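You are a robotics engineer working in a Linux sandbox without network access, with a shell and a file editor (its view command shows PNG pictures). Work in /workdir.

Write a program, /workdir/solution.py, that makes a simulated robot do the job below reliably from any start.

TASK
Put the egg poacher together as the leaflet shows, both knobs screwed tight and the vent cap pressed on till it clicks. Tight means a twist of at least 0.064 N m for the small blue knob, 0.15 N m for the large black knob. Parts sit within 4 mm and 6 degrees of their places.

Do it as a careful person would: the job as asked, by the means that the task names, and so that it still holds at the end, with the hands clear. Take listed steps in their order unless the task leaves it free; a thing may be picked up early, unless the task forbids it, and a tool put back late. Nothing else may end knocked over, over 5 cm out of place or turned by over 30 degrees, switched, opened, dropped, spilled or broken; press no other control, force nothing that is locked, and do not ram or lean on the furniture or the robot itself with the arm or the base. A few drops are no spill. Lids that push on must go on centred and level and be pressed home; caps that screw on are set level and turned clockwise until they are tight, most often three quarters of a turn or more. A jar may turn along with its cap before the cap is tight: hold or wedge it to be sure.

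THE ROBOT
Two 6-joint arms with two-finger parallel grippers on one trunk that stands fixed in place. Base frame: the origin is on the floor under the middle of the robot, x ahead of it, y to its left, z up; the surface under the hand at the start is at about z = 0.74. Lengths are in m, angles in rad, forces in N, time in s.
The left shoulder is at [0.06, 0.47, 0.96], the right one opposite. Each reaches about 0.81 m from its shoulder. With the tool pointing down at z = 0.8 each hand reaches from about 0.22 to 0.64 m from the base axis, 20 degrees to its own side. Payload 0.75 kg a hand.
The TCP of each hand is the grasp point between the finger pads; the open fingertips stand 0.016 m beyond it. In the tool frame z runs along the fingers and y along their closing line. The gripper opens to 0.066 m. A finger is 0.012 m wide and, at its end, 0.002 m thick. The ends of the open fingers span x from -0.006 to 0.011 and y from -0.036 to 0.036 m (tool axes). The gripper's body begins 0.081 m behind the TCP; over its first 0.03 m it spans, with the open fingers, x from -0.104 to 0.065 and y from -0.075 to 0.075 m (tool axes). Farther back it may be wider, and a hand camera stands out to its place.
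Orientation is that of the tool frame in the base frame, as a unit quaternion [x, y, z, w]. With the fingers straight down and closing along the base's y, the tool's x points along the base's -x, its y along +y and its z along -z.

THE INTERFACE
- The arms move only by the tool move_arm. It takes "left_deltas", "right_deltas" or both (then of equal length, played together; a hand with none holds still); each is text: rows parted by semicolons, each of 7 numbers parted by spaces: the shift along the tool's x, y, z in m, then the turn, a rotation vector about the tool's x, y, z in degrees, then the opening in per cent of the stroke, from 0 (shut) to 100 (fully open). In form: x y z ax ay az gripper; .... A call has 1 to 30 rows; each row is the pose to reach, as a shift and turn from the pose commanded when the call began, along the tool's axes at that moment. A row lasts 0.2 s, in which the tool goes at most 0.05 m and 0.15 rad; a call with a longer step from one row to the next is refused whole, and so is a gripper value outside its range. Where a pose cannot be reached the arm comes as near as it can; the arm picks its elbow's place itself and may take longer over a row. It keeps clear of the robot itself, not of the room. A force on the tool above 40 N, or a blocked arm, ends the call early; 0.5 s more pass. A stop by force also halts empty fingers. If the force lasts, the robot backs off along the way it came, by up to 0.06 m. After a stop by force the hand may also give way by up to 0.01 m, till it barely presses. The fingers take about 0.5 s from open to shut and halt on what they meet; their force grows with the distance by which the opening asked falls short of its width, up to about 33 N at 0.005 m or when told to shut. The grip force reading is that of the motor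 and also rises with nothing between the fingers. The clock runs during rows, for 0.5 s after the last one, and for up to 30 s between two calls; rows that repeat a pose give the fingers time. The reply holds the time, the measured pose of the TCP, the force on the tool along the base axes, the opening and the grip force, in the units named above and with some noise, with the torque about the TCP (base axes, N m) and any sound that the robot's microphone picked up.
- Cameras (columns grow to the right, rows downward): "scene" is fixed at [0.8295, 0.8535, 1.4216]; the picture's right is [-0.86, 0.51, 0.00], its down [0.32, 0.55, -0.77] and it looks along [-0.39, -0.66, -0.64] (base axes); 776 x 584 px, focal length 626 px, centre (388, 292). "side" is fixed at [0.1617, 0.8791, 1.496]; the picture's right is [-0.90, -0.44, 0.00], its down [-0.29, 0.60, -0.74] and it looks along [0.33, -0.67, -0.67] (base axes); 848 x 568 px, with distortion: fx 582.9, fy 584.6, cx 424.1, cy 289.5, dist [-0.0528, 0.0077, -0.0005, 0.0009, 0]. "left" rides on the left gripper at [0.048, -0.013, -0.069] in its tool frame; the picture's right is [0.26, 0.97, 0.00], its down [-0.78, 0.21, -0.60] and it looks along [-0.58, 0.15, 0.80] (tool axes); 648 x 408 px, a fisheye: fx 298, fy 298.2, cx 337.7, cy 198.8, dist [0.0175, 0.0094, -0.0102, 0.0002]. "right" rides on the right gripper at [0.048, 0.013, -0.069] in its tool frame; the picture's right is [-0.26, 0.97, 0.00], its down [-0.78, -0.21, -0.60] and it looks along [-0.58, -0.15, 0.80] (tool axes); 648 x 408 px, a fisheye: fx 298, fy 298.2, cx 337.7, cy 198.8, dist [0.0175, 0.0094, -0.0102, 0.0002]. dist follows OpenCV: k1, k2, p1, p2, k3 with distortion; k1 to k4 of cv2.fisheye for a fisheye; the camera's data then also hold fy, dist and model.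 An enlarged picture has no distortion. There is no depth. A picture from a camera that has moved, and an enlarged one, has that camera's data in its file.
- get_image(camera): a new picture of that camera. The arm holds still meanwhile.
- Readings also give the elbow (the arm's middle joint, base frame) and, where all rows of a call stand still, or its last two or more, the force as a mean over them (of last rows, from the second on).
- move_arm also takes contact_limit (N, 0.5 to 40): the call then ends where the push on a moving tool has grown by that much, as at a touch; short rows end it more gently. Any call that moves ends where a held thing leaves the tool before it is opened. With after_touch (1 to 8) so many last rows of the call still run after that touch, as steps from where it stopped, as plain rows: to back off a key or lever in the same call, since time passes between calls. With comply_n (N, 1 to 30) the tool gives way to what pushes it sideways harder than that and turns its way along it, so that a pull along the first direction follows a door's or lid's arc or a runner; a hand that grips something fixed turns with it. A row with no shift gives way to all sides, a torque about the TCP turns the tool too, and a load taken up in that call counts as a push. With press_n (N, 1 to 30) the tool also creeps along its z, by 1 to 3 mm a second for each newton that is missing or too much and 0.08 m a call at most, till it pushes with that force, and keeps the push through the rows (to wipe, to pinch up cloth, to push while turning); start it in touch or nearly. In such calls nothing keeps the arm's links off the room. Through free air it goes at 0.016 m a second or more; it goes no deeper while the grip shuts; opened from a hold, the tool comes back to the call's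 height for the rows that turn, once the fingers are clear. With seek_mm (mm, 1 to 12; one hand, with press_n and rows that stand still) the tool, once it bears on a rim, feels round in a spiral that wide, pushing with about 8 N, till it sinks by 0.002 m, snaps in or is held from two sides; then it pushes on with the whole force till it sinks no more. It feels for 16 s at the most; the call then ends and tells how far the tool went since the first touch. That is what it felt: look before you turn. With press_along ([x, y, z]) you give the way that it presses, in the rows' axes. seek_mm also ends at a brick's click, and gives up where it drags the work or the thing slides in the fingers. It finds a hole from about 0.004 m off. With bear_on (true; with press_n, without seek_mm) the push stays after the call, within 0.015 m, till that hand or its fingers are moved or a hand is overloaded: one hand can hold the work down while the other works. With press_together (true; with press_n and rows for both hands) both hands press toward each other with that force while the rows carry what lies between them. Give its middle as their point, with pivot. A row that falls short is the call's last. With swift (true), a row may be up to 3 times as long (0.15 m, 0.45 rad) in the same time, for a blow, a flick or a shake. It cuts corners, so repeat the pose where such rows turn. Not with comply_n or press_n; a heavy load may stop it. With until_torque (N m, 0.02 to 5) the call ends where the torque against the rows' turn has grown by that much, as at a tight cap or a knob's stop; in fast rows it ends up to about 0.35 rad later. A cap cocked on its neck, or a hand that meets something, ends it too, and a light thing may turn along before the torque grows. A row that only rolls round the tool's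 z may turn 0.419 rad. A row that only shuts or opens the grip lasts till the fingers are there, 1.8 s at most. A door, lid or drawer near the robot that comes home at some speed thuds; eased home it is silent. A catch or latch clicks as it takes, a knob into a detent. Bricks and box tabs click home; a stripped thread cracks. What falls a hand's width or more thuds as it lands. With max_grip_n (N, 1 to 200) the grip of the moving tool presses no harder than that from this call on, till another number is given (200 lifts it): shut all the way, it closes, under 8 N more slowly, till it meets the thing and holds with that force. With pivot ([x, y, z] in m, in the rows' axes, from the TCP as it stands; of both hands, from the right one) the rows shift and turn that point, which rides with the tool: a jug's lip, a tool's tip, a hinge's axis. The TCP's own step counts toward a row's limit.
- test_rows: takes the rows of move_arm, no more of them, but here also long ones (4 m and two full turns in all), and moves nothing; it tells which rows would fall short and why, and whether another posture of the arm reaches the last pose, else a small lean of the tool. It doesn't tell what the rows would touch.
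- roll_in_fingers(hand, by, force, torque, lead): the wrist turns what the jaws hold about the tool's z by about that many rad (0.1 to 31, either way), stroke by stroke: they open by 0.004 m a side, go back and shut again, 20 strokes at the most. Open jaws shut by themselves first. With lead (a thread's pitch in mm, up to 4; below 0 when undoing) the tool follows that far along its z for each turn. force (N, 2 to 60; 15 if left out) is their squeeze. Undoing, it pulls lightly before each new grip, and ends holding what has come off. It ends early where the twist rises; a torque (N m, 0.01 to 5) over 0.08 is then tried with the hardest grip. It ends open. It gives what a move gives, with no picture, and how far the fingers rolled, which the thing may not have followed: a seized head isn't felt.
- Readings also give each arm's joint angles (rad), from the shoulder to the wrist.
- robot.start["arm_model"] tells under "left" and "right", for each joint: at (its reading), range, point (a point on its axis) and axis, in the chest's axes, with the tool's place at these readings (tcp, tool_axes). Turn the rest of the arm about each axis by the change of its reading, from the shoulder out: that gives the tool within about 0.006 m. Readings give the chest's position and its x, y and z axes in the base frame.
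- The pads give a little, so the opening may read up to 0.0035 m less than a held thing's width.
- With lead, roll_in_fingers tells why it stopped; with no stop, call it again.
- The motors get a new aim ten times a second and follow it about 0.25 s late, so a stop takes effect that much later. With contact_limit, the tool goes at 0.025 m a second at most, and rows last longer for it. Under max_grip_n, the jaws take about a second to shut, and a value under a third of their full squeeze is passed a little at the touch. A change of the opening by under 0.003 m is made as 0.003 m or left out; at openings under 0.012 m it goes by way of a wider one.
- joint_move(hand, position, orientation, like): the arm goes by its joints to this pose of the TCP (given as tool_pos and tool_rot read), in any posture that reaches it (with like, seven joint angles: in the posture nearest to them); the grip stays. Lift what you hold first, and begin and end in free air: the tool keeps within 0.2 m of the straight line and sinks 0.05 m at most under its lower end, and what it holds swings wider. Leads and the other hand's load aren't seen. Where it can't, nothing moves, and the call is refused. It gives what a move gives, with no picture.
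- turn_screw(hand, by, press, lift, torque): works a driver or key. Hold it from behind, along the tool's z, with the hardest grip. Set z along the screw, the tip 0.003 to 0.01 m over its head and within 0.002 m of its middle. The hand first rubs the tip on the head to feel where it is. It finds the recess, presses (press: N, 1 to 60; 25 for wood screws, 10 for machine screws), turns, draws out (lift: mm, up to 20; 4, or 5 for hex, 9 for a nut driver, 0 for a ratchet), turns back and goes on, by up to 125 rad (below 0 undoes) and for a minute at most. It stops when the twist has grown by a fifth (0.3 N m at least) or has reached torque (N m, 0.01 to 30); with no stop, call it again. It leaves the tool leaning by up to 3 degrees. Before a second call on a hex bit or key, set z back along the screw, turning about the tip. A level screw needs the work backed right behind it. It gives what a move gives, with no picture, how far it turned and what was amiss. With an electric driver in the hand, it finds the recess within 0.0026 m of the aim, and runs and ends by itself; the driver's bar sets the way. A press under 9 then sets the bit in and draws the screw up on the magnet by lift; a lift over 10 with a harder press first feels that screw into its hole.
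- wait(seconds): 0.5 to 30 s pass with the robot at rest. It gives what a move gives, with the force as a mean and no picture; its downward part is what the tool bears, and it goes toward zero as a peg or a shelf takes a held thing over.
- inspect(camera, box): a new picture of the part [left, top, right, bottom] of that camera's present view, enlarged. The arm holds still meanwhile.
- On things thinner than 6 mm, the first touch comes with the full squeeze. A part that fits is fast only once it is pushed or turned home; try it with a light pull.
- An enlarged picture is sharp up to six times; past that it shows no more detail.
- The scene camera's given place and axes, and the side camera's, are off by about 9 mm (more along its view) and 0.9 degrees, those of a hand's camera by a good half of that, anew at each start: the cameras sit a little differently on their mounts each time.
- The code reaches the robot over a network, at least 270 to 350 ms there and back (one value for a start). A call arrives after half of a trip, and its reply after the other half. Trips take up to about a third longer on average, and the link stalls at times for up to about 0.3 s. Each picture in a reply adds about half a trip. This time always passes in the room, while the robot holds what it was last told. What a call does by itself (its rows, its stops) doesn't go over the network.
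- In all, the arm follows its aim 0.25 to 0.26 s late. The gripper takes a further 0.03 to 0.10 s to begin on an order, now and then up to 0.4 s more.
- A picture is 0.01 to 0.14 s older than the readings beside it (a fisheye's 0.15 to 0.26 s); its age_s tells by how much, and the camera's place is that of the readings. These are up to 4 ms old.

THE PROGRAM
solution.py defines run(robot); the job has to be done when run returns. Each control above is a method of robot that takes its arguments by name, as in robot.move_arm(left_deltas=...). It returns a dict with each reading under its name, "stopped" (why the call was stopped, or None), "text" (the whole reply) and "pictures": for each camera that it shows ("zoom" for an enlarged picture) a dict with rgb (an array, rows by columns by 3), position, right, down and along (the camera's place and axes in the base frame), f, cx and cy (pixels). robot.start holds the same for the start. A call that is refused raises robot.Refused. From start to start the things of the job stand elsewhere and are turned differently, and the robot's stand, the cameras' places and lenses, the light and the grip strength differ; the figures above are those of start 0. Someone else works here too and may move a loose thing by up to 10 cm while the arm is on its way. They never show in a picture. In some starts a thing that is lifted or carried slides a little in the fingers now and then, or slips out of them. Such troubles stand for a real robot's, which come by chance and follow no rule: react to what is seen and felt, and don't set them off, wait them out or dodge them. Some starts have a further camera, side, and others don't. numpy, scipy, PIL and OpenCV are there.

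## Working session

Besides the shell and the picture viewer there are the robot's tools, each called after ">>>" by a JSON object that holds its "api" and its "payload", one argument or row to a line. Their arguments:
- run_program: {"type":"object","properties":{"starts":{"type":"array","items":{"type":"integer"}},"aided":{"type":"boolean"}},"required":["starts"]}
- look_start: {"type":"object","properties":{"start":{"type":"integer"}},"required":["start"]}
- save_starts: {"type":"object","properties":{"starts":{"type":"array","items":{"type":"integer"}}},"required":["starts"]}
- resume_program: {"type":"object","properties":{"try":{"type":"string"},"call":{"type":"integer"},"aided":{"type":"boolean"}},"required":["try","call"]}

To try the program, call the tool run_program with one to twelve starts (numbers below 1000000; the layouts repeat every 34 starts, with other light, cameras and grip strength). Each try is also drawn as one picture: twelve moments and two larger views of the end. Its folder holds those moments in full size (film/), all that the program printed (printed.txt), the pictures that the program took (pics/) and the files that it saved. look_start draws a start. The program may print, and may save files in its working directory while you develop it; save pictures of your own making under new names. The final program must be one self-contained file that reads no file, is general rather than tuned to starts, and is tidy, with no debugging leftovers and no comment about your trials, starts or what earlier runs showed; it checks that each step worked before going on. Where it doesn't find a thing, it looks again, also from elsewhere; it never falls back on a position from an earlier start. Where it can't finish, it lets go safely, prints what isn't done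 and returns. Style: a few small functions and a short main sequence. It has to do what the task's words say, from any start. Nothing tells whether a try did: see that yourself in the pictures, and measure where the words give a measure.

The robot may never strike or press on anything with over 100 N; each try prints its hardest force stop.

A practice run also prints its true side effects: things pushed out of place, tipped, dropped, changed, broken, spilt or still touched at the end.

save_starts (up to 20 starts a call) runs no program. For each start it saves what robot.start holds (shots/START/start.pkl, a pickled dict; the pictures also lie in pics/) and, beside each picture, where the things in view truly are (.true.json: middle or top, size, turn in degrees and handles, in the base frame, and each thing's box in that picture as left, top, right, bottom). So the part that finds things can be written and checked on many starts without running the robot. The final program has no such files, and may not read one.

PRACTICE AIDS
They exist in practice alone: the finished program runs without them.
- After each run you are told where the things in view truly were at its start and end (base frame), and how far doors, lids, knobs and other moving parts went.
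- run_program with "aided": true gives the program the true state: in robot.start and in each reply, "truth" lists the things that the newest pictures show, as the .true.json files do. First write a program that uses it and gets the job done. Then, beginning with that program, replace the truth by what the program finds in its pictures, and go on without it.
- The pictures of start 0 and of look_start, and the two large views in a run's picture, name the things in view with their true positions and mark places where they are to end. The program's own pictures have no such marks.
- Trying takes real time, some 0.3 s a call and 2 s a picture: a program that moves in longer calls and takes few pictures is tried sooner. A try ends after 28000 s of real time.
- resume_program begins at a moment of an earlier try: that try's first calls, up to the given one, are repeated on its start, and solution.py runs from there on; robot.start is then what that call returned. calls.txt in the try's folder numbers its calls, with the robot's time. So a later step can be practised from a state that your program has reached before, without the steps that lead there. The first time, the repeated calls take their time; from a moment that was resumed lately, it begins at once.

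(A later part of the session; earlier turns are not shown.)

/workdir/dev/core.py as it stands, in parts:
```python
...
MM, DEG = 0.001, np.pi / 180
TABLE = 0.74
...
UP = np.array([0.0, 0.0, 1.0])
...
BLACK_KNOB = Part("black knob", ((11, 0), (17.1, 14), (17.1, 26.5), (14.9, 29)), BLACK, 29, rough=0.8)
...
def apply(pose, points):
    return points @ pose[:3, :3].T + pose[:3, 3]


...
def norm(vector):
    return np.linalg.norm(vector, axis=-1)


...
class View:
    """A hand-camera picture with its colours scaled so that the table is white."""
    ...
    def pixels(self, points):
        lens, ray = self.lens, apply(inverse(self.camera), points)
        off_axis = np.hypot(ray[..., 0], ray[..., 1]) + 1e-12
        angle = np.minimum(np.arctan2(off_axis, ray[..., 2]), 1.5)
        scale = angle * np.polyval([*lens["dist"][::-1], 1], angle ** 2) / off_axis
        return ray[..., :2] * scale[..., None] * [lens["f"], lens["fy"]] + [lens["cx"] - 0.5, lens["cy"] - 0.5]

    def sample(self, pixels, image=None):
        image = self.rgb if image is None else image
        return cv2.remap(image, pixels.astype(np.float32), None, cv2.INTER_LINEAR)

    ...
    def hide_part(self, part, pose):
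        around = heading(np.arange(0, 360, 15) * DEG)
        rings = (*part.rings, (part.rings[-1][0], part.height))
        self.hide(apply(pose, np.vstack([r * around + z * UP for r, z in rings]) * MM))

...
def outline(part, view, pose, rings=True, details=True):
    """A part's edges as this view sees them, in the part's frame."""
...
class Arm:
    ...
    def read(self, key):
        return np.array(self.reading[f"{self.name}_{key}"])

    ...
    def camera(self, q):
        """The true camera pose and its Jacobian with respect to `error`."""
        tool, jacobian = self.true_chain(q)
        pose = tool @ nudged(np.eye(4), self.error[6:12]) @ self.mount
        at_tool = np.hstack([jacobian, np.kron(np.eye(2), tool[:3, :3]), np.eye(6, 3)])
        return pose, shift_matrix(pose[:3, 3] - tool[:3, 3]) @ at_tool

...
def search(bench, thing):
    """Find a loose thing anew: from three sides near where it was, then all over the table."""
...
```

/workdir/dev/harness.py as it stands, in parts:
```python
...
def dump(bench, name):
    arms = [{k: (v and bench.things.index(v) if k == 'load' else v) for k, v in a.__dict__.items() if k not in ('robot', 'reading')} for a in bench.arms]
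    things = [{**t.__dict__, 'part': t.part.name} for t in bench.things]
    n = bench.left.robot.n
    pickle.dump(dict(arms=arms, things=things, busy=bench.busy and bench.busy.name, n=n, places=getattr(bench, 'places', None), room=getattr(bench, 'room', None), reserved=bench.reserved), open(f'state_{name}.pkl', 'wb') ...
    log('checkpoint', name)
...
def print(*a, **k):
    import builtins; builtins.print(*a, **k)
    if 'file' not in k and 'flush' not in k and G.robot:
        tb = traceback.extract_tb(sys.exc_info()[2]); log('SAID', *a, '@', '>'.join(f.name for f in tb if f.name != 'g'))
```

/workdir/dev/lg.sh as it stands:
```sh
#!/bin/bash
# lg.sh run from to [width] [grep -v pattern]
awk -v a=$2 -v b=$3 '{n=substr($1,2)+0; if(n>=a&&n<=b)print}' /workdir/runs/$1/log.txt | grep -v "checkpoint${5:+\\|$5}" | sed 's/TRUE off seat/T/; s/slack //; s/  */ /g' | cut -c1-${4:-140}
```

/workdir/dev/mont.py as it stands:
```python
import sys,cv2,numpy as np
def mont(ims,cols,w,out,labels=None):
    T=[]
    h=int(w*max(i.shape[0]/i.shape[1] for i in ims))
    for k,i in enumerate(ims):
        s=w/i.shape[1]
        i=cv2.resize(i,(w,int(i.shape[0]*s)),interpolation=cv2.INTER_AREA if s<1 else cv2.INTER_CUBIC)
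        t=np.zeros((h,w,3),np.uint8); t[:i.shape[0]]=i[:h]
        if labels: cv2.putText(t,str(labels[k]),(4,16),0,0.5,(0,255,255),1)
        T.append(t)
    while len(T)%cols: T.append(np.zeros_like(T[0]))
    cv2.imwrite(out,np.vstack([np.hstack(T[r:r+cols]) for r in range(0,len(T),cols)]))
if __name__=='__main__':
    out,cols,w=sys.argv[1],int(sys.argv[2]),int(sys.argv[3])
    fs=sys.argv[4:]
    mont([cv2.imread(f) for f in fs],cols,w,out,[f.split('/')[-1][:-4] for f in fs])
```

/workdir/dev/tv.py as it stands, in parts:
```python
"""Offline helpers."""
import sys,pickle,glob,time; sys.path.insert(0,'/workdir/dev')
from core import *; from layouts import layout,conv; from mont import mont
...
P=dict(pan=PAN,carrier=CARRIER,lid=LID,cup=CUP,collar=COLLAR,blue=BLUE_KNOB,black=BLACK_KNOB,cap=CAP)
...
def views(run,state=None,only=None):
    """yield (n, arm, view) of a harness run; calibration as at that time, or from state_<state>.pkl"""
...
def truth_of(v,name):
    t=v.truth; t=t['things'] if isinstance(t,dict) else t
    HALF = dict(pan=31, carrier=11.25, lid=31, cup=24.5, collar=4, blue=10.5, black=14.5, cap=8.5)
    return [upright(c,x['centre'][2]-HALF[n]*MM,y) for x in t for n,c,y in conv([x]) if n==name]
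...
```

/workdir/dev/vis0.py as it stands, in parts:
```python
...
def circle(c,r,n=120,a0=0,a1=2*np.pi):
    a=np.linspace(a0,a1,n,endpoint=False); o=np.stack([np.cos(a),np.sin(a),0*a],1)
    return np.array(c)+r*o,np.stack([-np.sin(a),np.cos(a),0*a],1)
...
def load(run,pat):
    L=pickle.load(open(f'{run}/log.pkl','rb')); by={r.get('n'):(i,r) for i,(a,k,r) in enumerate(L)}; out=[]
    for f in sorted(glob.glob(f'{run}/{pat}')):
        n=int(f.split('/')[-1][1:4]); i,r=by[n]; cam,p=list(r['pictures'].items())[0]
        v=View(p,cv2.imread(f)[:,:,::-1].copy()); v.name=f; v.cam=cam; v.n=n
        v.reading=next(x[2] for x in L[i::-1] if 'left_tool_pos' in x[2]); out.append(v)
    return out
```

View /tmp/o.png

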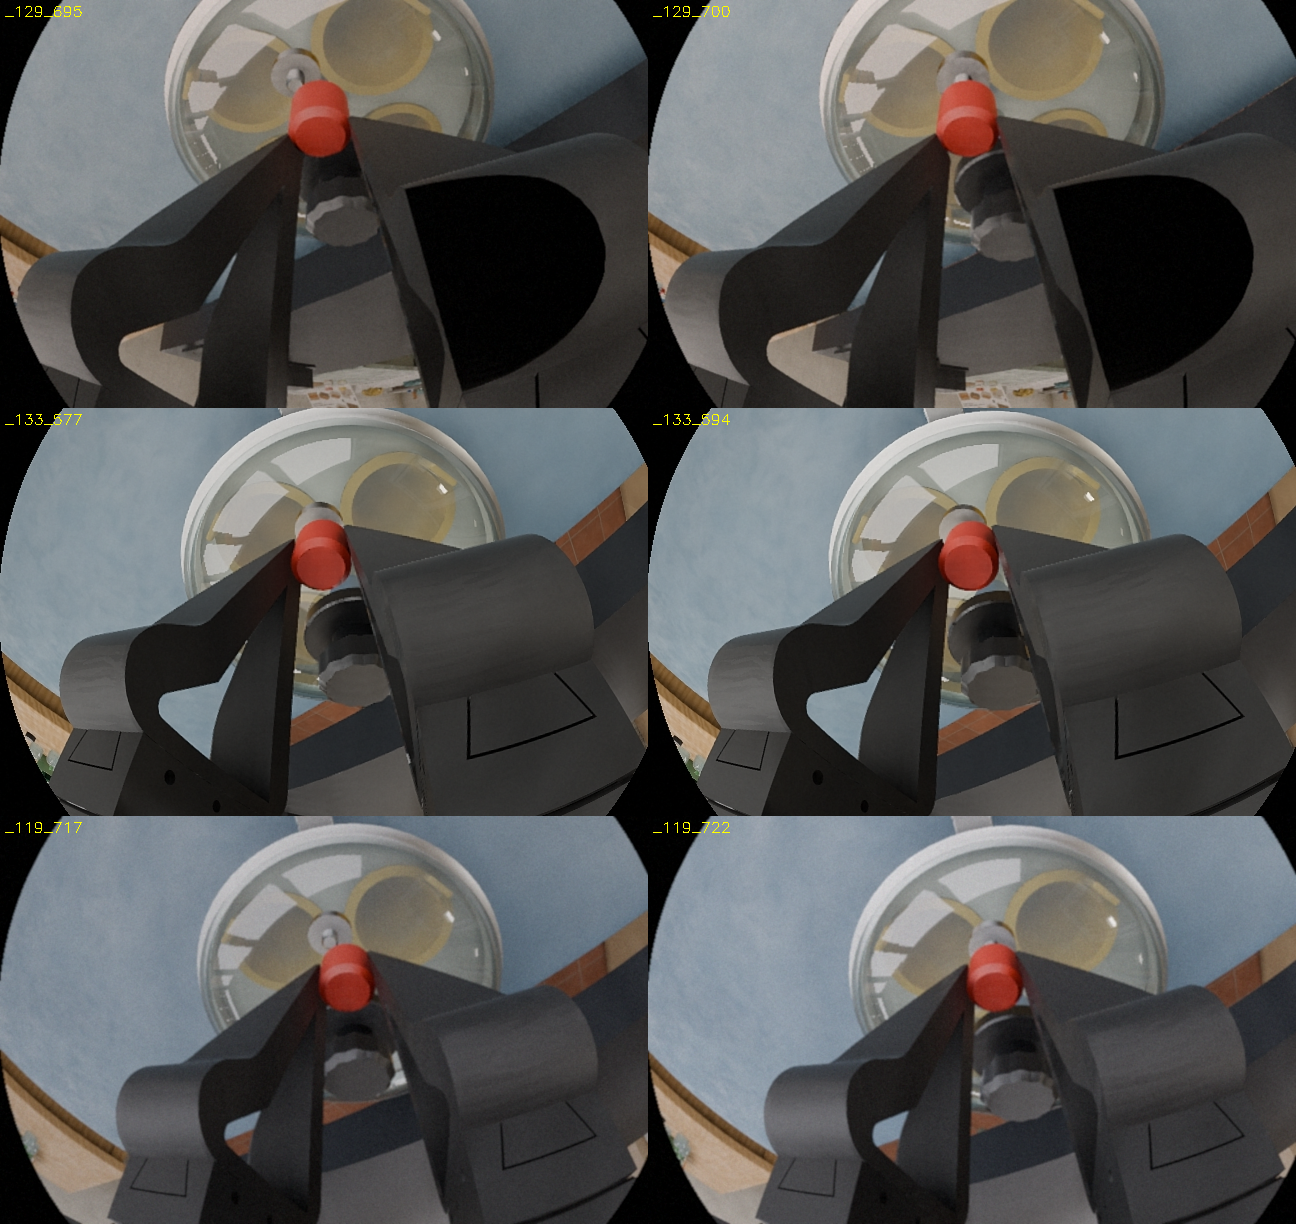

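```bash
cd /workdir; export OMP_NUM_THREADS=1; cat > /tmp/vc.py <<'E'
# cache of views with the lid on the pan
import sys; sys.path.insert(0,'/workdir/dev')
from tv import *
out=[]
for s in (105,109,111,114,119,128,129,132,133):
    run=f'/workdir/runs/020_start{s}'
    log=open(run+'/log.txt').read().split('\n')
    first=int([l for l in log if 'DOWN' in l and 'op 13' in l][0].split(']')[0][1:])
    L=pickle.load(open(run+'/log.pkl','rb'))
    loads={}
    last=None
    for name,k,r in L:
        if name=='note' and 'view' in k: last=k['view']
        if name=='note' and 'load' in k: loads[last]=(k['load'],k['held'])
    ns=[n for n in (int(f[-8:-4]) for f in glob.glob(run+'/i*.png')) if n>first and (s!=114 or n<760)]
    for n,a,v in views(run,only=ns):
        t=truth_of(v,'lid')
        if not t or t[0][2,3]<TABLE+.04 or t[0][2,3]>TABLE+.06: continue
        c=v.pixels(t[0][:3,3]+.046*UP)
        if not(0<c[0]<648 and -30<c[1]<408) or norm(t[0][:3,3]-v.camera[:3,3])>.33: continue
        things={k:truth_of(v,k) for k in P}
        out.append(dict(s=s,n=n,arm=a.name,things=things,load=loads.get(n),tool=v.tool,camera=v.camera,spread=v.spread,white=a.white,lens={k:x for k,x in v.lens.items() if k!='rgb'},free=np.packbits(v.free)))
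pickle.dump(out,open('/tmp/lidviews.pkl','wb')); print(len(out))
E
python3 /tmp/vc.py; cat >> dev/tv.py <<'E'
PARTS={p.name:p for p in P.values()}
def thaw(r,run='020'):
    v=View({**r['lens'],'rgb':cv2.imread(f"/workdir/runs/{r.get('run',run)}_start{r['s']}/i{r['n']:04d}.png")[:,:,::-1].copy()},r['white'])
    v.free=np.unpackbits(r['free'])[:408*648].reshape(408,648).copy(); v.camera,v.spread,v.tool=r['camera'],r['spread'],r['tool']
    if r['load']: v.hide_part(PARTS[r['load'][0]],r['tool']@r['load'][1])
    return v
def crop(v,point,size,out=120):
    c=v.pixels(point); s=size*v.lens['f']/norm(point-v.camera[:3,3]); k=2*s/out
    M=np.array([[k,0,c[0]-s],[0,k,c[1]-s]])
    return cv2.warpAffine(v.lens['rgb'][:,:,::-1],M,(out,out),flags=cv2.INTER_CUBIC|cv2.WARP_INVERSE_MAP),lambda X:(v.pixels(X)-(c-s))/k
def grid(ims,cols,out='/tmp/o.png'):
    ims=ims+[0*ims[0]]*(-len(ims)%cols); cv2.imwrite(out,np.vstack([np.hstack(ims[i:i+cols]) for i in range(0,len(ims),cols)]))
E
python3 - <<'E'
import sys; sys.path.insert(0,'/workdir/dev')
from tv import *
R=pickle.load(open('/tmp/lidviews.pkl','rb')); ims=[]
for r in R:
    v=thaw(r); p=apply(r['things']['lid'][0],np.array([56,0,48.5])*MM)
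    if not v.sample(v.pixels(p)[None,None],v.free)[0,0]: continue
    im,_=crop(v,p,.022,108); cv2.putText(im,f"{r['s']}/{r['n']}",(0,10),0,.35,(0,0,255)); ims.append(im)
print(len(ims)); grid(ims[::2][:84],12)
E
```

```text
247
196
```

View /tmp/o.png

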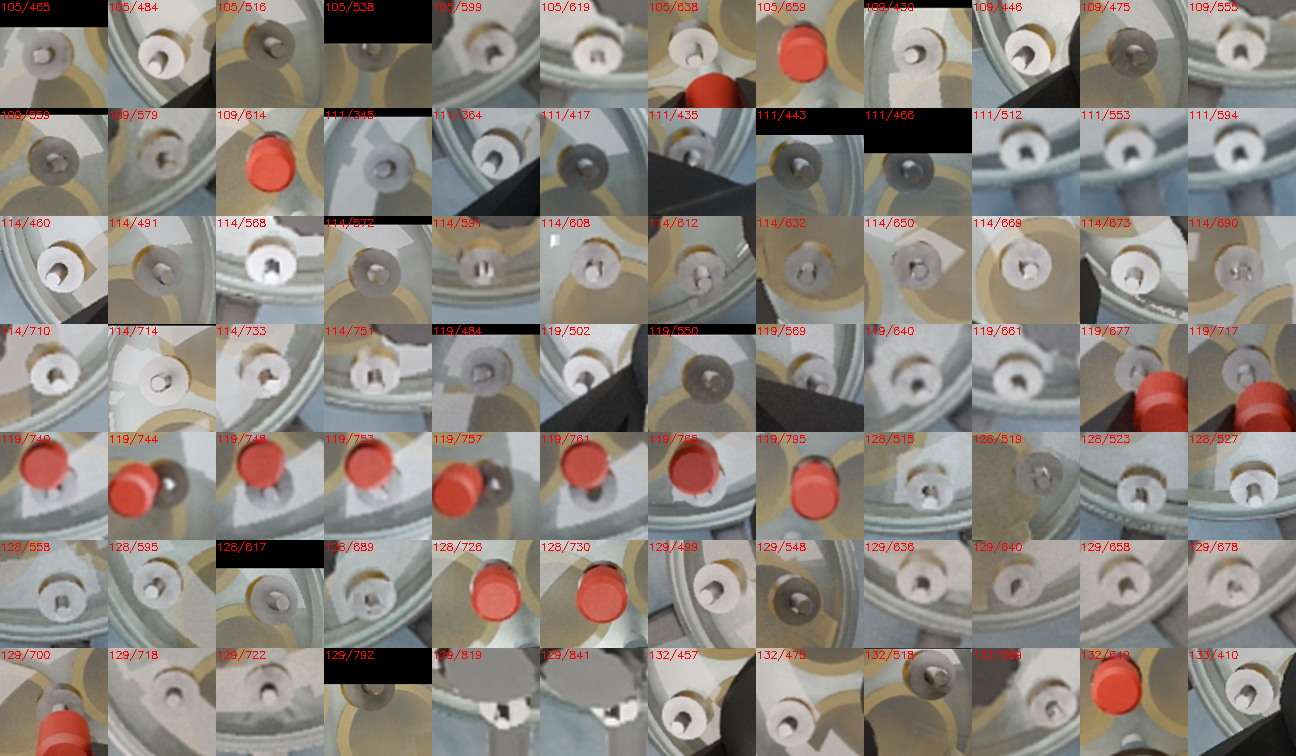

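```bash
cd /workdir; bash dev/lg.sh 020_start105 638 672 125 | grep -v "sight\|load"; echo;  bash dev/lg.sh 020_start109 601 626 125 | grep -v "sight\|load"; echo; bash dev/lg.sh 020_start128 714 741 125 | grep -v "sight\|load"; echo; bash dev/lg.sh 020_start132 635 665 125 | grep -v "sight\|load"
```

```text
[645] OFFERED vent cap believed [ 0.2 0. 10.9] T [ 1.7 0.5 10. ] tilt 7
[649] descended bel [-0.6 0.6 0.7] T [-0.3 0.5 0. ] tilt 7 F [ 4. 4. 11.] op 16.8
[650] bear 4 bel [-0.5 0.6 0.3] T [-0.3 0.5 0. ] tilt 7 F [-0. -1. 9.] op 16.8
[651] stir 0.0035 bel [-0.6 0.7 0.6] T [-0.3 -0.5 0. ] tilt 6 F [2. 3. 9.] op 16.8
[652] bear 4 bel [-0.5 0.6 0.7] T [-0.3 -0.5 0. ] tilt 6 F [ 1. 1. 10.] op 16.8
[652] DOWN bel [-0.5 0.6 0.7] T [-0.3 -0.5 0. ] tilt 6 F [ 1. 1. 10.] op 16.8
[653] bear 2 bel [-0.6 0.6 0.8] T [-0.3 -0.5 0. ] tilt 6 F [ -8. -10. 4.] op 16.8
[654] released bel [-0.7 0.6 0.7] T [ 0.7 -0.5 0. ] tilt 0 F [-0. 0. 1.] op 42.8
[657] INSTALLED vent cap T [ 0.7 -0.5 0. ] tilt 0 t 1344
[666] pressed 5 F [-3. -4. 10.] T [0.7 0.5 0. ] tilt 1 tip [ 0.5 0.9 17. ]
[667] pressed 10 F [ 4. 7. 17.] T [ 0.7 0.5 -1. ] tilt 3 tip [ 0.9 1.2 16.6]
[668] ! heard: snap
[668] pressed 15 F [ 4. 6. 21.] T [ 0.7 0.5 -1. ] tilt 1 tip [ 0.7 0.7 15.7]
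[670] PRESSED T [ 0.7 -0.5 -1. ] tilt 0
[670] SAID The egg poacher is put together. @ 

[601] OFFERED vent cap believed [-2.3 -2.7 7.9] T [-1.4 -3.7 8. ] tilt 1
[604] descended bel [-0. 0.4 -0.6] T [-0.4 0.3 0. ] tilt 1 F [1. 0. 6.] op 16.3
[605] bear 4 bel [ 0.1 0.5 -0.5] T [0.6 0.3 0. ] tilt 1 F [ -7. -10. 3.] op 16.3
[606] stir 0.0035 bel [ 0.9 0.4 -0.6] T [ 1. -0.5 0. ] tilt 1 F [ 6. 12. 12.] op 16.3
[607] bear 4 bel [ 0.7 0.1 -0.4] T [ 0. -0.5 0. ] tilt 1 F [ -5. -10. 4.] op 16.3
[607] DOWN bel [ 0.7 0.1 -0.4] T [ 0. -0.5 0. ] tilt 1 F [ -5. -10. 4.] op 16.3
[608] bear 2 bel [ 0.9 0.1 -0.4] T [ 1. -0.5 0. ] tilt 1 F [ -7. -11. 2.] op 16.3
[609] released bel [ 0.6 0. -0.5] T [ 0. -0.5 0. ] tilt 0 F [-0. 1. 1.] op 42.5
[612] INSTALLED vent cap T [ 0. -0.5 0. ] tilt 0 t 1206
[623] ! heard: snap
[623] pressed 5 F [ 4. 7. 15.] T [ 0. -0.5 -1. ] tilt 0 tip [ 0.1 0.8 15.8]
[625] PRESSED T [ 0.6 0.3 -1. ] tilt 0
[625] SAID The egg poacher is put together. @ 

[714] OFFERED vent cap believed [-0.2 0.6 13. ] T [-0.9 1.4 12. ] tilt 3
[718] descended bel [1.2 1.4 1.3] T [0.1 1.4 0. ] tilt 3 F [ 8. 10. -0.] op 16.6
[719] bear 4 bel [1. 1.3 0.9] T [0.1 1.4 0. ] tilt 3 F [-5. -6. 4.] op 16.6
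[720] stir 0.0035 bel [1.7 0.8 0.6] T [-0.3 -0.5 0. ] tilt 3 F [2. 1. 6.] op 16.6
[721] bear 4 bel [1.7 0.8 0.7] T [-0.3 -0.5 0. ] tilt 3 F [-6. -7. 4.] op 16.6
[721] DOWN bel [1.7 0.8 0.7] T [-0.3 -0.5 0. ] tilt 3 F [-6. -7. 4.] op 16.6
[722] bear 2 bel [1.8 0.9 0.7] T [-0.3 -0.5 0. ] tilt 3 F [-3. -4. 5.] op 16.6
[723] released bel [ 1.8 0.3 -1.6] T [-0.3 -0.5 0. ] tilt 0 F [-3. -5. 2.] op 42.6
[726] INSTALLED vent cap T [-0.3 -0.5 0. ] tilt 0 t 1390
[735] pressed 5 F [-2. -5. 8.] T [-0.3 0.5 0. ] tilt 0 tip [ 0.1 0.8 16.9]
[736] pressed 10 F [-4. -7. 12.] T [-0.3 0.5 0. ] tilt 1 tip [ 0.1 1.2 16.8]
[737] pressed 15 F [-6. -9. 16.] T [-0.3 0.5 0. ] tilt 0 tip [ 0.1 1.1 16.7]
[738] ! heard: snap
[738] pressed 20 F [-6. -9. 21.] T [-0.3 0.5 -1. ] tilt 0 tip [-0.1 0.6 15.4]
[740] PRESSED T [-0.3 -0.5 -1. ] tilt 0
[740] SAID The egg poacher is put together. @ 

[635] OFFERED vent cap believed [-0.7 -0.1 12.3] T [-1.5 1.7 12. ] tilt 6
[639] descended bel [0.7 0.8 0.5] T [-1. -0.2 0. ] tilt 6 F [-0. -1. 8.] op 16.9
[640] bear 4 bel [0.8 0.9 0.7] T [-1. -0.2 0. ] tilt 6 F [ -6. -11. 7.] op 16.9
[641] stir 0.0035 bel [1.1 1.5 0.5] T [-1. -0.2 0. ] tilt 6 F [-0. -1. 8.] op 16.9
[642] bear 4 bel [1.1 1.5 0.5] T [-1. -0.2 0. ] tilt 6 F [-3. -6. 6.] op 16.9
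[642] DOWN bel [1.1 1.5 0.5] T [-1. -0.2 0. ] tilt 6 F [-3. -6. 6.] op 16.9
[643] bear 2 bel [1.1 1.9 0.6] T [-1. -0.2 0. ] tilt 6 F [-2. -1. 6.] op 16.9
[644] released bel [ 0.7 1.6 -2.4] T [-1. -0.2 0. ] tilt 0 F [-1. -2. 3.] op 42.8
[647] INSTALLED vent cap T [-1. -0.2 0. ] tilt 0 t 1213
[658] pressed 5 F [2. 5. 9.] T [-1. -0.2 0. ] tilt 0 tip [-0.5 -1.2 17.6]
[659] pressed 10 F [ 2. 4. 14.] T [-1. -0.2 0. ] tilt 0 tip [-0.5 -1.5 17.6]
[660] pressed 15 F [ 0. 0. 16.] T [-1. -0.2 0. ] tilt 1 tip [-0.4 -1.7 17.6]
[661] pressed 20 F [-0. -2. 22.] T [-1. -0.2 -1. ] tilt 1 tip [-0.4 -1.7 17.7]
[662] ! heard: snap
[662] pressed 25 F [ 0. -1. 26.] T [-0. -1.2 -1. ] tilt 2 tip [-0.4 -2.5 16.5]
[664] PRESSED T [-0. -0.2 -1. ] tilt 0
[664] SAID The egg poacher is put together. @ 
```

```bash
cd /workdir; for s in 105 109 111 114 119 124 128 129 132 133; do grep -A12 "OFFERED bl" runs/020_start$s/log.txt | grep "OFFERED bl\|stir\|CAUGHT\|MISSED" | head -6 | sed 's/TRUE off seat/T/; s/  */ /g; s/ F \[.*//; s/believed/b/; s/OFFERED//; s/stir 0.0035//; s/^\[[0-9]*\]//' | paste - - - | cut -c1-215; done; bash dev/lg.sh 020_start111 398 426 150
```

```text
  blue knob b [ 0.2 0.2 12.8] T [ 0. 0. 13.2] tilt 6	  bel [-0. -0.3 6.6] T [0. 0. 7.2] tilt 0	 CAUGHT [-2.5 0.9] bel [-3.4 0.6 4.6] T [0. 0. 6.2] tilt 0
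  black knob b [-0.2 -0.2 10.8] T [ 1. 2. 10.5] tilt 3	  bel [-0.8 0.4 7.6] T [ 0. -1. 7.5] tilt 3	 CAUGHT [-1.5 1. ] bel [-3.2 1.3 1.5] T [0. 0. 5.5] tilt 0
  blue knob b [-0.5 -0.8 12.7] T [ 1. -1. 13.2] tilt 5	  bel [-0.3 1. 5.8] T [0. 0. 7.2] tilt 0	 CAUGHT [ 1.3 -0. ] bel [0.9 1.9 5.8] T [0. 0. 6.2] tilt 0
  black knob b [-0.5 -0.2 11.1] T [ 1. 0. 12.5] tilt 1	  bel [1. 3.1 5.1] T [0. 0. 6.5] tilt 0	 CAUGHT [-0.6 0.3] bel [2.5 3.6 3.3] T [0. 0. 5.5] tilt 0
  blue knob b [-0.3 -0.6 11.3] T [-1. -2. 12.2] tilt 5	  bel [-0.7 1.5 4.2] T [0. 0. 7.2] tilt 0	 CAUGHT [0.4 0.3] bel [-2.7 1.1 5.4] T [0. 0. 6.2] tilt 0
  black knob b [-1.7 -3. 9.6] T [-3. -3. 9.5] tilt 6	  bel [-0.2 -0.4 9.5] T [-2. -2. 8.5] tilt 5	 MISSED [-9.6 1.8] bel [-10.5 -2.1 0.8] T [-14. -9. 3.5] tilt 43
  blue knob b [ 0. -0. 11.8] T [ 0. -1. 13.2] tilt 4	  bel [0.5 0.8 5.9] T [0. 0. 7.2] tilt 0	 CAUGHT [ 0.1 -1.1] bel [ 1. -1. 4.2] T [0. 0. 6.2] tilt 0
  black knob b [-0.2 0.3 14.5] T [ 0. 0. 13.5] tilt 1	  bel [ 0.3 -0.7 7.9] T [0. 0. 6.5] tilt 0	 CAUGHT [-0.5 -0.4] bel [-0.4 -1.8 4.5] T [0. 0. 5.5] tilt 0
  blue knob b [ 0.2 0.1 13.2] T [ 1. -3. 14.2] tilt 6	  bel [-1.3 1.6 4. ] T [0. 0. 7.2] tilt 0	 CAUGHT [ 1.1 -0.4] bel [-0.4 -0.9 5.4] T [0. 0. 6.2] tilt 0
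  black knob b [-0.3 0.5 12.1] T [-1. 1. 12.5] tilt 0	  bel [2. 1.5 6.7] T [0. 0. 6.5] tilt 0	 CAUGHT [0.9 0.5] bel [1.4 0.4 4.6] T [0. 0. 5.5] tilt 0
  blue knob b [ 1.9 -1.7 15.6] T [ 2. -2. 16.2] tilt 4	  bel [0.7 0. 6.3] T [0. 0. 7.2] tilt 0	 CAUGHT [-1.9 0.6] bel [-2.1 0.5 4.5] T [0. 0. 6.2] tilt 0
  blue knob b [ 1.3 1.6 15.8] T [ 1. 1. 16.2] tilt 1	  bel [0.2 0.4 6.3] T [0. 0. 7.2] tilt 0	 CAUGHT [-0.5 -0.4] bel [-0. -0.7 5.1] T [0. 0. 6.2] tilt 0
  black knob b [ 0.3 1.1 14.5] T [ 0. 0. 15.5] tilt 1	  bel [2.1 1.4 5.3] T [0. 0. 6.5] tilt 0	 CAUGHT [-0.3 -0.5] bel [2.2 0. 3.1] T [0. 0. 5.5] tilt 0
  blue knob b [ 0.6 -0.3 9.5] T [ 0. -1. 10.2] tilt 4	  bel [1.1 0.5 6.8] T [0. 0. 7.2] tilt 0	 CAUGHT [-0.7 -1.2] bel [ 0.6 -2.3 4.6] T [0. 0. 6.2] tilt 0
  black knob b [ 0.5 0.5 11.1] T [-1. 0. 10.5] tilt 2	  bel [1.4 0.1 7.4] T [0. 0. 6.5] tilt 0	 CAUGHT [-0.2 -0.8] bel [ 0.6 -2.9 4.1] T [0. 0. 5.5] tilt 0
  blue knob b [-0.9 -0. 11.7] T [-1. 1. 12.2] tilt 6	  bel [0.3 1.5 6.7] T [0. 0. 7.2] tilt 0	 CAUGHT [-0.7 -1. ] bel [-0.6 -0.2 5.2] T [0. 0. 6.2] tilt 0
  black knob b [ 0. -0.6 9.7] T [-1. 1. 11.5] tilt 3	  bel [2.2 0.3 5.1] T [0. 0. 6.5] tilt 0	 CAUGHT [-1. -2.4] bel [ 1. -0.7 3.6] T [0. 0. 5.5] tilt 0
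  blue knob b [-0.1 -0.5 11.1] T [ 0. 0. 11.2] tilt 0	  bel [-0.5 0. 6.4] T [0. 0. 7.2] tilt 0	 CAUGHT [-0.7 0.7] bel [-0.8 2.1 5.4] T [0. 0. 6.2] tilt 0
  black knob b [ 0. -0.6 11. ] T [ 1. -2. 11.5] tilt 2	  bel [ 1.1 -0.3 6.2] T [0. 0. 6.5] tilt 0	 CAUGHT [-1.2 -1.6] bel [ 1.5 -1.1 3.5] T [0. 0. 5.5] tilt 0
[398] bear 2 err [-2.2 1.5 0.1]
[399] released err [-2.6 1.5 0. ]
[400] SET ASIDE black knob [ 614.2 -450.7] err [-3.8 1.3 0.5]
[402] sight r black knob 30 True m 0.57 s 1.00 err [-2.6 1.8 0.5] 
[404] sight r black knob 5 True m 0.59 s 1.00 err [-3. 1.7 1.1] 
[406] sight r black knob 2 True m 0.64 s 1.00 err [-3.1 1.6 1. ] 
[414] load r black knob open 34.0 m 0.65/0.65/0.65 s 0.75 change [-0.2 -0.1 0.4 0. 1.1 0.1] err [-2.7 1.6 0.8]
[414] PICKED right black knob lean 1
[417] load r black knob open 34.0 m 0.31/0.34/0.33 s 0.77 change [ 3.1 0.4 1.6 -0.2 6.5 -0.3] err [-1.9 3.1 -0.1] TILT 2
[417] sight r collar 3 True m 0.56 s 0.65 err [-4.1 1.3 -1.1] 
[422] load r black knob open 34.0 m 0.27/0.28/0.30 s 0.75 change [0. 0. 0. 0. 0. 0.] err [-3.1 1.4 -0.5] TILT 7
[422] sight r collar 3 True m 0.74 s 0.62 err [-4.4 2. -1. ] 
[426] OFFERED black knob believed [-1.7 -3. 9.6] T [-3. -3. 9.5] tilt 6
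```

```bash
cd /workdir; for p in "blue knob" "black knob" "vent cap"; do echo "== $p"; for s in 105 109 111 114 119 128 129 132 133; do grep "load . $p\|OFFERED $p" runs/020_start$s/log.txt | grep -B3 -m1 OFFERED | sed -E 's/.*OFFERED.*(tilt [0-9]+).*/\1/; s/.* m ([0-9.]+)\/.*change (\[[^]]*\]) err \[[^]]*\]/\1 \2/; s/  */ /g; s/TILT/T/' | paste - - - - | cut -c1-170; done; done
```

```text
== blue knob
0.60 [-0.5 0.3 -0.1 0. -1.9 0. ]	0.61 [-0.6 -0.1 0.7 0.1 -2.2 0. ] T 2	0.62 [-0.3 0. 0. 0.1 -1.7 0. ] T 4	tilt 6
0.56 [-0.3 -0.1 0.9 0.1 2.2 0. ]	0.71 [-0. 0.2 0.5 0. 1.9 -0.1] T 3	0.72 [-0. 0.2 0.3 0.1 1.2 -0.1] T 4	tilt 5
0.63 [ 0.1 -0.1 0.7 0.1 2.6 0. ]	0.75 [-0.4 -0. 0.5 0.1 1.1 -0. ] T 4	0.80 [-0.1 0.1 0.5 0. 1.3 -0. ] T 4	tilt 5
0.50 [-0.9 -0.1 0.3 0. -1.4 0. ]	0.70 [-0.9 -0.1 0.1 -0. -1.6 0. ] T 2	0.70 [-0.3 -0. 0.1 -0. -1.2 0. ] T 3	tilt 4
0.64 [ 1.1 0.2 0.3 0. 4.8 -0. ]	0.73 [-0. -0.3 0.7 0.3 1.7 -0.1] T 5	0.76 [-0.3 0. 0.2 0.1 -0.1 -0. ] T 6	tilt 6
0.69 [-0.4 -0.3 -0. 0.2 1.1 -0. ]	0.74 [ 0. -0.1 0.4 0.1 0.8 -0. ] T 2	0.72 [-0. -0.1 0.1 -0. -0.4 0. ] T 2	tilt 1
0.65 [-0.6 -0.3 0. 0. -0.5 -0.1]	0.74 [-0.5 -0.3 1.2 -0.1 -2. -0.1]	0.70 [-0.4 -0. 0.1 -0.1 -1.3 -0. ] T 2	tilt 4
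0.63 [ 0.1 -0.2 0.6 0. 0. 0. ]	0.70 [-0.3 -0. 1.3 -0. -1.2 -0. ]	0.72 [-0.3 0. -0.1 -0. -0.8 -0. ] T 2	tilt 6
0.56 [-0.8 0.2 -1.4 -0.2 -0.1 -0. ]	0.66 [-0.6 -0. 2. -0.1 0.7 0. ]	0.65 [-0.2 0.2 0. -0.1 -0.1 -0. ]	tilt 0
== black knob
0.62 [ 1.3 -0.1 0.4 0. 3.2 0. ]	0.38 [ 1. 0.1 -0.6 -0.1 2.4 0. ] T 2	0.33 [-0.4 0.1 0.7 -0.1 -1.5 0. ] T 6	tilt 3
0.59 [-0.6 -0.3 0.5 0. 0.1 0. ]	0.39 [ 0.4 -0.2 0.2 -0. 1.8 0.1]	0.39 [-0.2 0.1 0.2 -0.1 -0.1 -0. ] T 2	tilt 1
0.65 [-0.2 -0.1 0.4 0. 1.1 0.1]	0.31 [ 3.1 0.4 1.6 -0.2 6.5 -0.3] T 2	0.27 [0. 0. 0. 0. 0. 0.] T 7	tilt 6
0.60 [ 0.5 -0.4 0.5 0.1 2.9 0.1]	0.47 [-0.3 0. 0.1 0. -1.9 -0. ] T 2	0.36 [-0.8 -0. 0.9 -0.1 1.4 0. ]	tilt 1
0.60 [-0.4 -0.1 0.4 -0. 0.7 0. ]	0.31 [-0.2 0.2 0.3 0. -0.6 -0. ]	0.37 [-0.4 0.2 0.4 -0.1 -0.4 -0. ]	tilt 0
0.56 [-1.1 -0.2 1.2 0. -0.2 -0.1]	0.36 [-0.1 0. 0.7 -0.1 0.8 0. ]	0.31 [-0.7 -0.2 0.1 0.1 0.2 -0. ]	tilt 1
0.57 [ 0.5 -0.3 -0.7 0.2 2.4 0. ]	0.24 [0. 0. 0. 0. 0. 0.] T 2	0.29 [0. 0. 0. 0. 0. 0.] T 3	tilt 2
0.60 [ 0.3 -0. 0. 0. 1.7 -0. ]	0.32 [-0.1 0. 0.3 -0. -0.4 -0. ] T 2	0.32 [-0.6 0.1 1.3 -0. 1.8 -0. ]	tilt 3
0.63 [ 0.4 -0.1 0.2 -0. 0.3 0. ]	0.49 [ 0.8 -0.1 -0. -0. 2.1 0. ]	0.31 [ 0.2 -0.1 -0.3 0.1 0.3 -0. ] T 2	tilt 2
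== vent cap
0.75 [ 0.3 0.1 -0.8 -0.2 -0.1 0.2]	0.74 [-0.2 -0. -0.6 -0.2 -5.1 0.1]	0.76 [-0.1 0. -0.1 -0. -1.9 0. ] T 5	tilt 7
0.91 [ 0.5 -0.2 -0.7 -0.1 -0. -0.1]	0.79 [ 0.1 -0.1 0. 0.1 1. -0. ]	0.77 [ 0. 0. -0. -0.1 -0.4 0. ]	tilt 1
0.80 [ 0.5 -0.2 -0.2 -0.1 -0.1 -0.1]	0.74 [ 0. -0.1 0.1 0.1 -0.3 -0.1]	0.57 [-0.1 0. 0.1 -0.2 -1. -0. ]	tilt 2
0.92 [ 0. -0.3 -0.4 -0.1 -1.1 0. ]	0.81 [ 1.5 0.1 3.8 0.3 -3.6 -0.1]	0.72 [-0. -0. -0.1 0.1 -0.9 -0. ] T 3	tilt 3
0.79 [ 0.3 -0.1 -0. 0.2 -0.1 -0.2]	0.82 [ 0.1 -0. -0.3 0.1 -0.3 -0.1] T 2	0.81 [-0. 0. 0.1 0.1 0.3 0. ]	tilt 1
0.82 [ 0.2 0.1 -0.8 -0.7 -0.8 -0. ]	0.46 [-0.2 -0.1 0.4 -0.6 -3.4 -0.2]	0.50 [ 0.1 0. -0.2 -0.6 -1.6 -0.2] T 4	tilt 6
0.91 [-0.1 -0.3 -0.4 0.1 -0.3 -0.1]	0.51 [-0.3 -0.3 1.6 2. 2.2 -0.1]	0.79 [-0.1 -0. -0.1 -0.2 -1. -0. ] T 3	tilt 2
```

```bash
cd /workdir; cat runs/019_*/log.txt > /tmp/l19.txt; for f in runs/020_*/log.txt runs/019_*/log.txt; do grep " load " $f | python3 -c "
import sys,re,numpy as np
for l in sys.stdin:
    m=re.search(r'change \[([^]]*)\]',l); c=np.array(m.group(1).split(),float)
    if np.linalg.norm(c[:3])>2.2 or np.linalg.norm(c[3:])>6: print('$f'[5:17],re.sub(' +',' ',l.strip()).replace('load ','').replace('change ','')[:150])
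"; done | head -60
```

```text
020_start105 [131] l blue knob open 22.3 m 0.55/0.57/0.58 s 0.67 [-0.2 0.1 -2.4 0.2 -0.5 0.1] err [-7.7 3. -2.5]
020_start105 [316] l cup open 2.8 m 0.81/0.82/0.81 s 0.67 [ 0.4 0.3 2.2 -0.4 0.7 -0. ] err [-4.4 0.3 0.8] yaw -0 TILT 2
020_start105 [443] r lid open 13.3 m 0.21/0.25/0.21 s 0.53 [-1.1 0.9 2.5 -0.4 -0.4 1.2] err [3.2 1.2 1.1] yaw -1
020_start105 [446] r lid open 13.3 m 0.21/0.25/0.28 s 0.55 [-1.4 0.9 2.1 -0.5 -0.5 1.3] err [4.2 0.9 0.7] yaw -1
020_start109 [128] l blue knob open 22.6 m 0.48/0.64/0.63 s 0.75 [ 1.4 0.4 -5.4 -0.3 5.8 -0.1] err [-2.3 -4.7 -0. ]
020_start109 [283] l cup open 3.0 m 0.85/0.85/0.85 s 0.61 [-1. 0.7 -1.9 -0.9 0.3 0.6] err [-2.4 -5.2 0.3] yaw -1
020_start109 [343] l cup open 6.7 m 0.62/0.63/0.64 s 0.68 [ 0.3 1.5 0.1 0.1 -7.7 3.3] err [ 1.5 -10.1 1. ] yaw -9 TILT 14
020_start109 [364] l cup open 3.0 m 0.89/0.90/0.90 s 0.58 [-2.1 0.7 0.2 -0.2 0.1 1.3] err [-3.2 -4. -0.4] yaw -1
020_start109 [410] r lid open 13.3 m 0.32/0.40/0.41 s 0.45 [-4.8 0.3 -2.9 -0.1 -0.9 3.3] err [ 0.5 -2. -1.9] yaw 0
020_start109 [414] r lid open 13.3 m 0.30/0.42/0.44 s 0.45 [-4.8 0.4 -2.7 -0.2 -0.7 3.5] err [ 0.2 -1.3 -2. ] yaw 0
020_start111 [105] l blue knob open 22.4 m 0.63/0.71/0.75 s 0.71 [ 0.4 -0. -5.5 0.1 3. -0. ] err [-3.7 2.9 -1.1]
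020_start111 [279] l cup open 2.8 m 0.73/0.77/0.77 s 0.71 [ 2.1 1. 1.7 -0.9 0.4 -0.1] err [7. 2.7 3.5] yaw 0 TILT 26
020_start111 [324] r lid open 13.6 m 0.14/0.25/0.24 s 0.57 [-0. -2.2 4.5 0.9 0.3 -0.1] err [-3.3 1.9 -2.4] yaw 0
020_start111 [329] r lid open 13.6 m 0.20/0.26/0.27 s 0.57 [-0.7 -2.1 3.4 0.9 -0.5 -0.2] err [-3.2 1.2 -2.2] yaw 0
020_start111 [393] r black knob open 34.0 m 0.68/0.71/0.72 s 0.77 [ 0.9 0. 4.4 0. 0.9 -0. ] err [-2.5 1. 0.5]
020_start111 [417] r black knob open 34.0 m 0.31/0.34/0.33 s 0.77 [ 3.1 0.4 1.6 -0.2 6.5 -0.3] err [-1.9 3.1 -0.1] TILT 2
020_start111 [458] r black knob open 34.0 m 0.31/0.38/0.27 s 0.75 [ 3.4 -1. -4.3 0.3 -1. 0.2] err [-8.7 -3.2 1.1] TILT 27
020_start114 [259] l cup open 2.8 m 0.69/0.77/0.78 s 0.63 [-0.2 -0.9 4.9 1. -0.6 -0.2] err [ 8.7 -0.3 0.5] yaw -0
020_start114 [292] l cup open 2.8 m 0.69/0.75/0.76 s 0.61 [-0. -0.7 4.6 0.8 -0.2 -0.1] err [ 7.8 -0.4 0.7] yaw -0
020_start114 [325] l cup open 2.8 m 0.90/0.92/0.92 s 0.63 [-1.3 1. 1.7 -0.2 -0.5 1. ] err [16.5 0.3 1.6] yaw -1 TILT 21
020_start119 [137] l blue knob open 21.8 m 0.61/0.76/0.79 s 0.69 [ 0.6 0.5 -7.4 -0.8 5.7 0.4] err [ 0.8 -2.9 -0.5]
020_start119 [248] l cup open 2.9 m 0.80/0.80/0.80 s 0.59 [-2.2 0. -0.4 0. -3.1 0. ] err [-0.2 -2.5 0.3] yaw 1 TILT 3
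020_start119 [285] l cup open 2.9 m 0.83/0.84/0.85 s 0.53 [-9.9 -0.6 -0.6 0.3 -0.5 4.5] err [ 0.4 -1.8 0. ] yaw -6
020_start119 [293] l cup open 3.8 m 0.51/0.64/0.66 s 0.51 [-1.3 4.1 -5.4 -6.1 -3.2 -0.7] err [ 1.5 -5.5 1.1] yaw -6 TILT 10
020_start119 [312] l cup open 2.9 m 0.62/0.75/0.79 s 0.49 [-6.6 -3.5 2.7 4.5 -6.9 2.6] err [-2.3 -1.9 -0.7] yaw -7 TILT 10
020_start119 [346] l cup open 2.9 m 0.79/0.79/0.79 s 0.71 [-1.2 -1.7 1.3 0.6 0.2 -1.3] err [ 8. -3.9 0.6] yaw 1 TILT 20
020_start119 [422] l cup open 2.9 m 0.75/0.78/0.77 s 0.70 [ 1.7 1.7 1.5 -1.6 0.5 0.8] err [12.2 -0.2 2.7] yaw -2 TILT 29
020_start119 [466] r lid open 13.4 m 0.22/0.16/0.17 s 0.53 [ 1.5 -1.1 1.5 0.8 -0.7 0.2] err [ 1. -1.3 -1.3] yaw -1
020_start119 [468] r lid open 13.4 m 0.21/0.19/0.17 s 0.54 [ 1.2 -1.5 1.9 0.9 -0.4 0.3] err [ 1.1 -2.1 -1.1] yaw -1
020_start119 [773] l vent cap open 17.0 m 0.71/0.80/0.82 s 0.65 [-2.2 -0.3 2.8 -0.6 -6.8 -0.4] err [ 2.3 -2.4 -1. ] TILT 11
020_start122 [67] l carrier open 15.1 m 0.47/0.49/0.49 s 0.44 [-0.1 0. 6.7 -0.1 0.2 0.3] err [8. 1.2 0.9] yaw -0
020_start128 [263] l cup open 2.8 m 0.89/0.96/0.97 s 0.58 [-2.2 0.2 0.3 -0.4 0.1 1.1] err [ 5.2 1.3 -0.4] yaw -1
020_start128 [430] r cup open 7.0 m 0.61/0.58/0.59 s 0.53 [-0.2 -2.7 5. 3. -2.8 -2.6] err [ 2.4 0.5 -1.8] yaw 6 TILT 16
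020_start128 [493] r lid open 13.4 m 0.27/0.22/0.40 s 0.41 [-2.2 -1.5 0.6 -0. -0.2 -0.3] err [-0.1 -4.5 -1.6] yaw -0
020_start128 [538] l lid open 13.4 m 0.25/0.30/0.29 s 0.45 [-2.6 -0.2 0.2 0.1 -0.4 -1. ] err [ 4.8 1.9 -1. ] yaw -1
020_start128 [706] r vent cap open 16.6 m 0.81/0.84/0.85 s 0.69 [ 1.5 0.1 3.8 0.3 -3.6 -0.1] err [-0.5 -4.3 0.7]
020_start129 [395] l cup open 7.5 m 0.05/0.34/0.33 s 0.71 [-0.9 9. 2.2 -9.8 -0.6 7.7] err [ 6.7 2.6 -1.1] yaw -6 TILT 5
020_start129 [460] r lid open 13.5 m 0.16/0.19/0.31 s 0.48 [ 1.6 -0.9 2.7 0.6 0.8 -1.2] err [-5.2 1.6 -2.8] yaw -0
020_start129 [463] r lid open 13.5 m 0.20/0.22/0.22 s 0.48 [ 1.6 -1.1 2.9 0.7 0.7 -1.3] err [-5.7 1.1 -2.6] yaw 0
020_start129 [764] l vent cap open 16.9 m 0.48/0.61/0.63 s 0.79 [ 3.2 0.3 -2.9 -1.6 2.7 2.3] err [4.6 5. 0.1] TILT 88
020_start129 [797] l vent cap open 16.8 m 0.39/0.46/0.51 s 0.69 [ 0.9 0.6 0.7 -0.2 13.9 0. ] err [ 8.3 2.1 -0.1] TILT 90
020_start132 [346] l cup open 7.9 m 0.14/0.59/0.35 s 0.70 [ 1.4 7.6 3.5 -10.1 0.8 7.6] err [4.9 3.1 0.7] yaw -4 TILT 4
020_start132 [348] l cup open 7.6 m 0.47/0.55/0.51 s 0.67 [-0.3 5. 2. -5.9 0.4 3.9] err [ 1.9 6.6 -0.3] yaw -7 TILT 8
020_start133 [308] l cup open 8.0 m 0.11/0.46/0.37 s 0.63 [ 1. 9.2 5.4 -10.3 0.9 8.6] err [12.8 -5.2 1. ] yaw -8 TILT 6
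020_start133 [331] l cup open 2.7 m 0.77/0.79/0.79 s 0.54 [-1.7 0.9 -1.1 -0.6 0.8 1.3] err [ 9.5 -3.2 0.4] yaw -1
020_start133 [377] r lid open 13.3 m 0.15/0.17/0.18 s 0.39 [-3.2 0.1 -2.2 -0.2 0.3 -0. ] err [-4.6 -1.1 -2.8] yaw 0
020_start133 [381] r lid open 13.3 m 0.16/0.29/0.25 s 0.39 [-3.3 0.1 -2.1 -0.1 0.3 0.5] err [-4.5 -0.8 -2.1] yaw -0
019_start1/l [41] l blue knob open 22.4 m 0.47/0.47/0.52 s 0.73 [ 2.2 -0.5 -0.4 0.2 3.3 0.2] err [-3.4 -1.9 3. ]
019_start1/l [229] l cup open 2.8 m 0.73/0.83/0.84 s 0.68 [ 1.3 1. 7.9 -1.6 2.1 -0.2] err [-3.3 -2.9 1.1] yaw -0 TILT 2
019_start1/l [316] l cup open 2.8 m 0.62/0.63/0.66 s 0.59 [ 0.3 -0.6 3. 0.6 0.5 0. ] err [-4.4 -2.1 0.7] yaw -1
019_start10/ [88] r lid open 13.5 m 0.38/0.32/0.31 s 0.36 [-3.4 -1. 6.1 0.1 -0.3 -0.6] err [ 7.2 -0.4 -2.5] yaw 1
019_start10/ [92] r lid open 13.5 m 0.33/0.30/0.29 s 0.36 [-3.4 -1.1 5.9 0.2 -0.4 -0.6] err [ 7.1 0.5 -3.3] yaw 0
019_start10/ [190] r vent cap open 17.0 m 0.77/0.82/0.82 s 0.67 [ 1.4 0.4 -2.2 -0.7 3.1 0.2] err [ 6.2 -0. 4.7]
019_start10/ [217] r vent cap open 15.8 m 0.71/0.72/0.74 s 0.58 [-2.3 0.1 -5.5 -0.3 7.3 0.1] err [5.8 0.2 4.7]
019_start13/ [57] r lid open 13.5 m 0.30/0.35/0.35 s 0.43 [ 0.5 -2.2 1.4 1.2 0.1 0.7] err [-3. 3. -2.3] yaw -0
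019_start13/ [59] r lid open 13.5 m 0.23/0.24/0.35 s 0.43 [ 0.3 -1.8 2.2 0.8 -0.3 0.4] err [-3.6 2.3 -2.8] yaw 0
019_start16/ [311] r cup open 7.2 m 0.10/0.67/0.72 s 0.66 [ 0.1 -7.7 3.1 11.7 -1.6 -5.3] err [ 6.8 0.6 -0.3] yaw 5 TILT 13
019_start2/l [77] r lid open 13.5 m 0.26/0.27/0.27 s 0.54 [-1.6 -1.5 1.3 0.4 -0.6 0.9] err [-4.2 -1.9 -1.6] yaw -0
019_start2/l [260] r vent cap open 15.8 m 0.71/0.73/0.78 s 0.60 [ 0.6 -0. -8.3 -0.4 8. 0. ] err [-5. 0.5 2.7] TILT 2
019_start21/ [217] r vent cap open 16.6 m 0.49/0.56/0.57 s 0.58 [ 2.4 -0.3 -7. -0. 9.5 -0.1] err [2.2 0.4 3.5] TILT 94Exception ignored on flushing sys.stdout:
BrokenPipeError: [Errno 32] Broken pipe
Exception ignored on flushing sys.stdout:
BrokenPipeError: [Errno 32] Broken pipe
```

```bash
cd /workdir; export OMP_NUM_THREADS=1; python3 - <<'E'
import sys; sys.path.insert(0,'/workdir/dev')
from tv import *
R=pickle.load(open('/tmp/lidviews.pkl','rb')); ims=[]
for r in R:
    if r['load'] and r['load'][0]=='black knob':
        v=thaw(r); pose=r['tool']@r['load'][1]; im,to=crop(v,pose[:3,3]+.014*UP,.045,216)
        im=(255*(im/255.)**.6).astype(np.uint8)
        for u in to(apply(pose,outline(BLACK_KNOB,v,pose)[0])).round().astype(int): cv2.circle(im,tuple(map(int,u)),0,(0,0,255),1)
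        cv2.putText(im,f"{r['s']}/{r['n']}",(0,10),0,.4,(0,0,255)); ims.append(im)
print(len(ims)); grid(ims[:24],6)
E
```

```text
32
```

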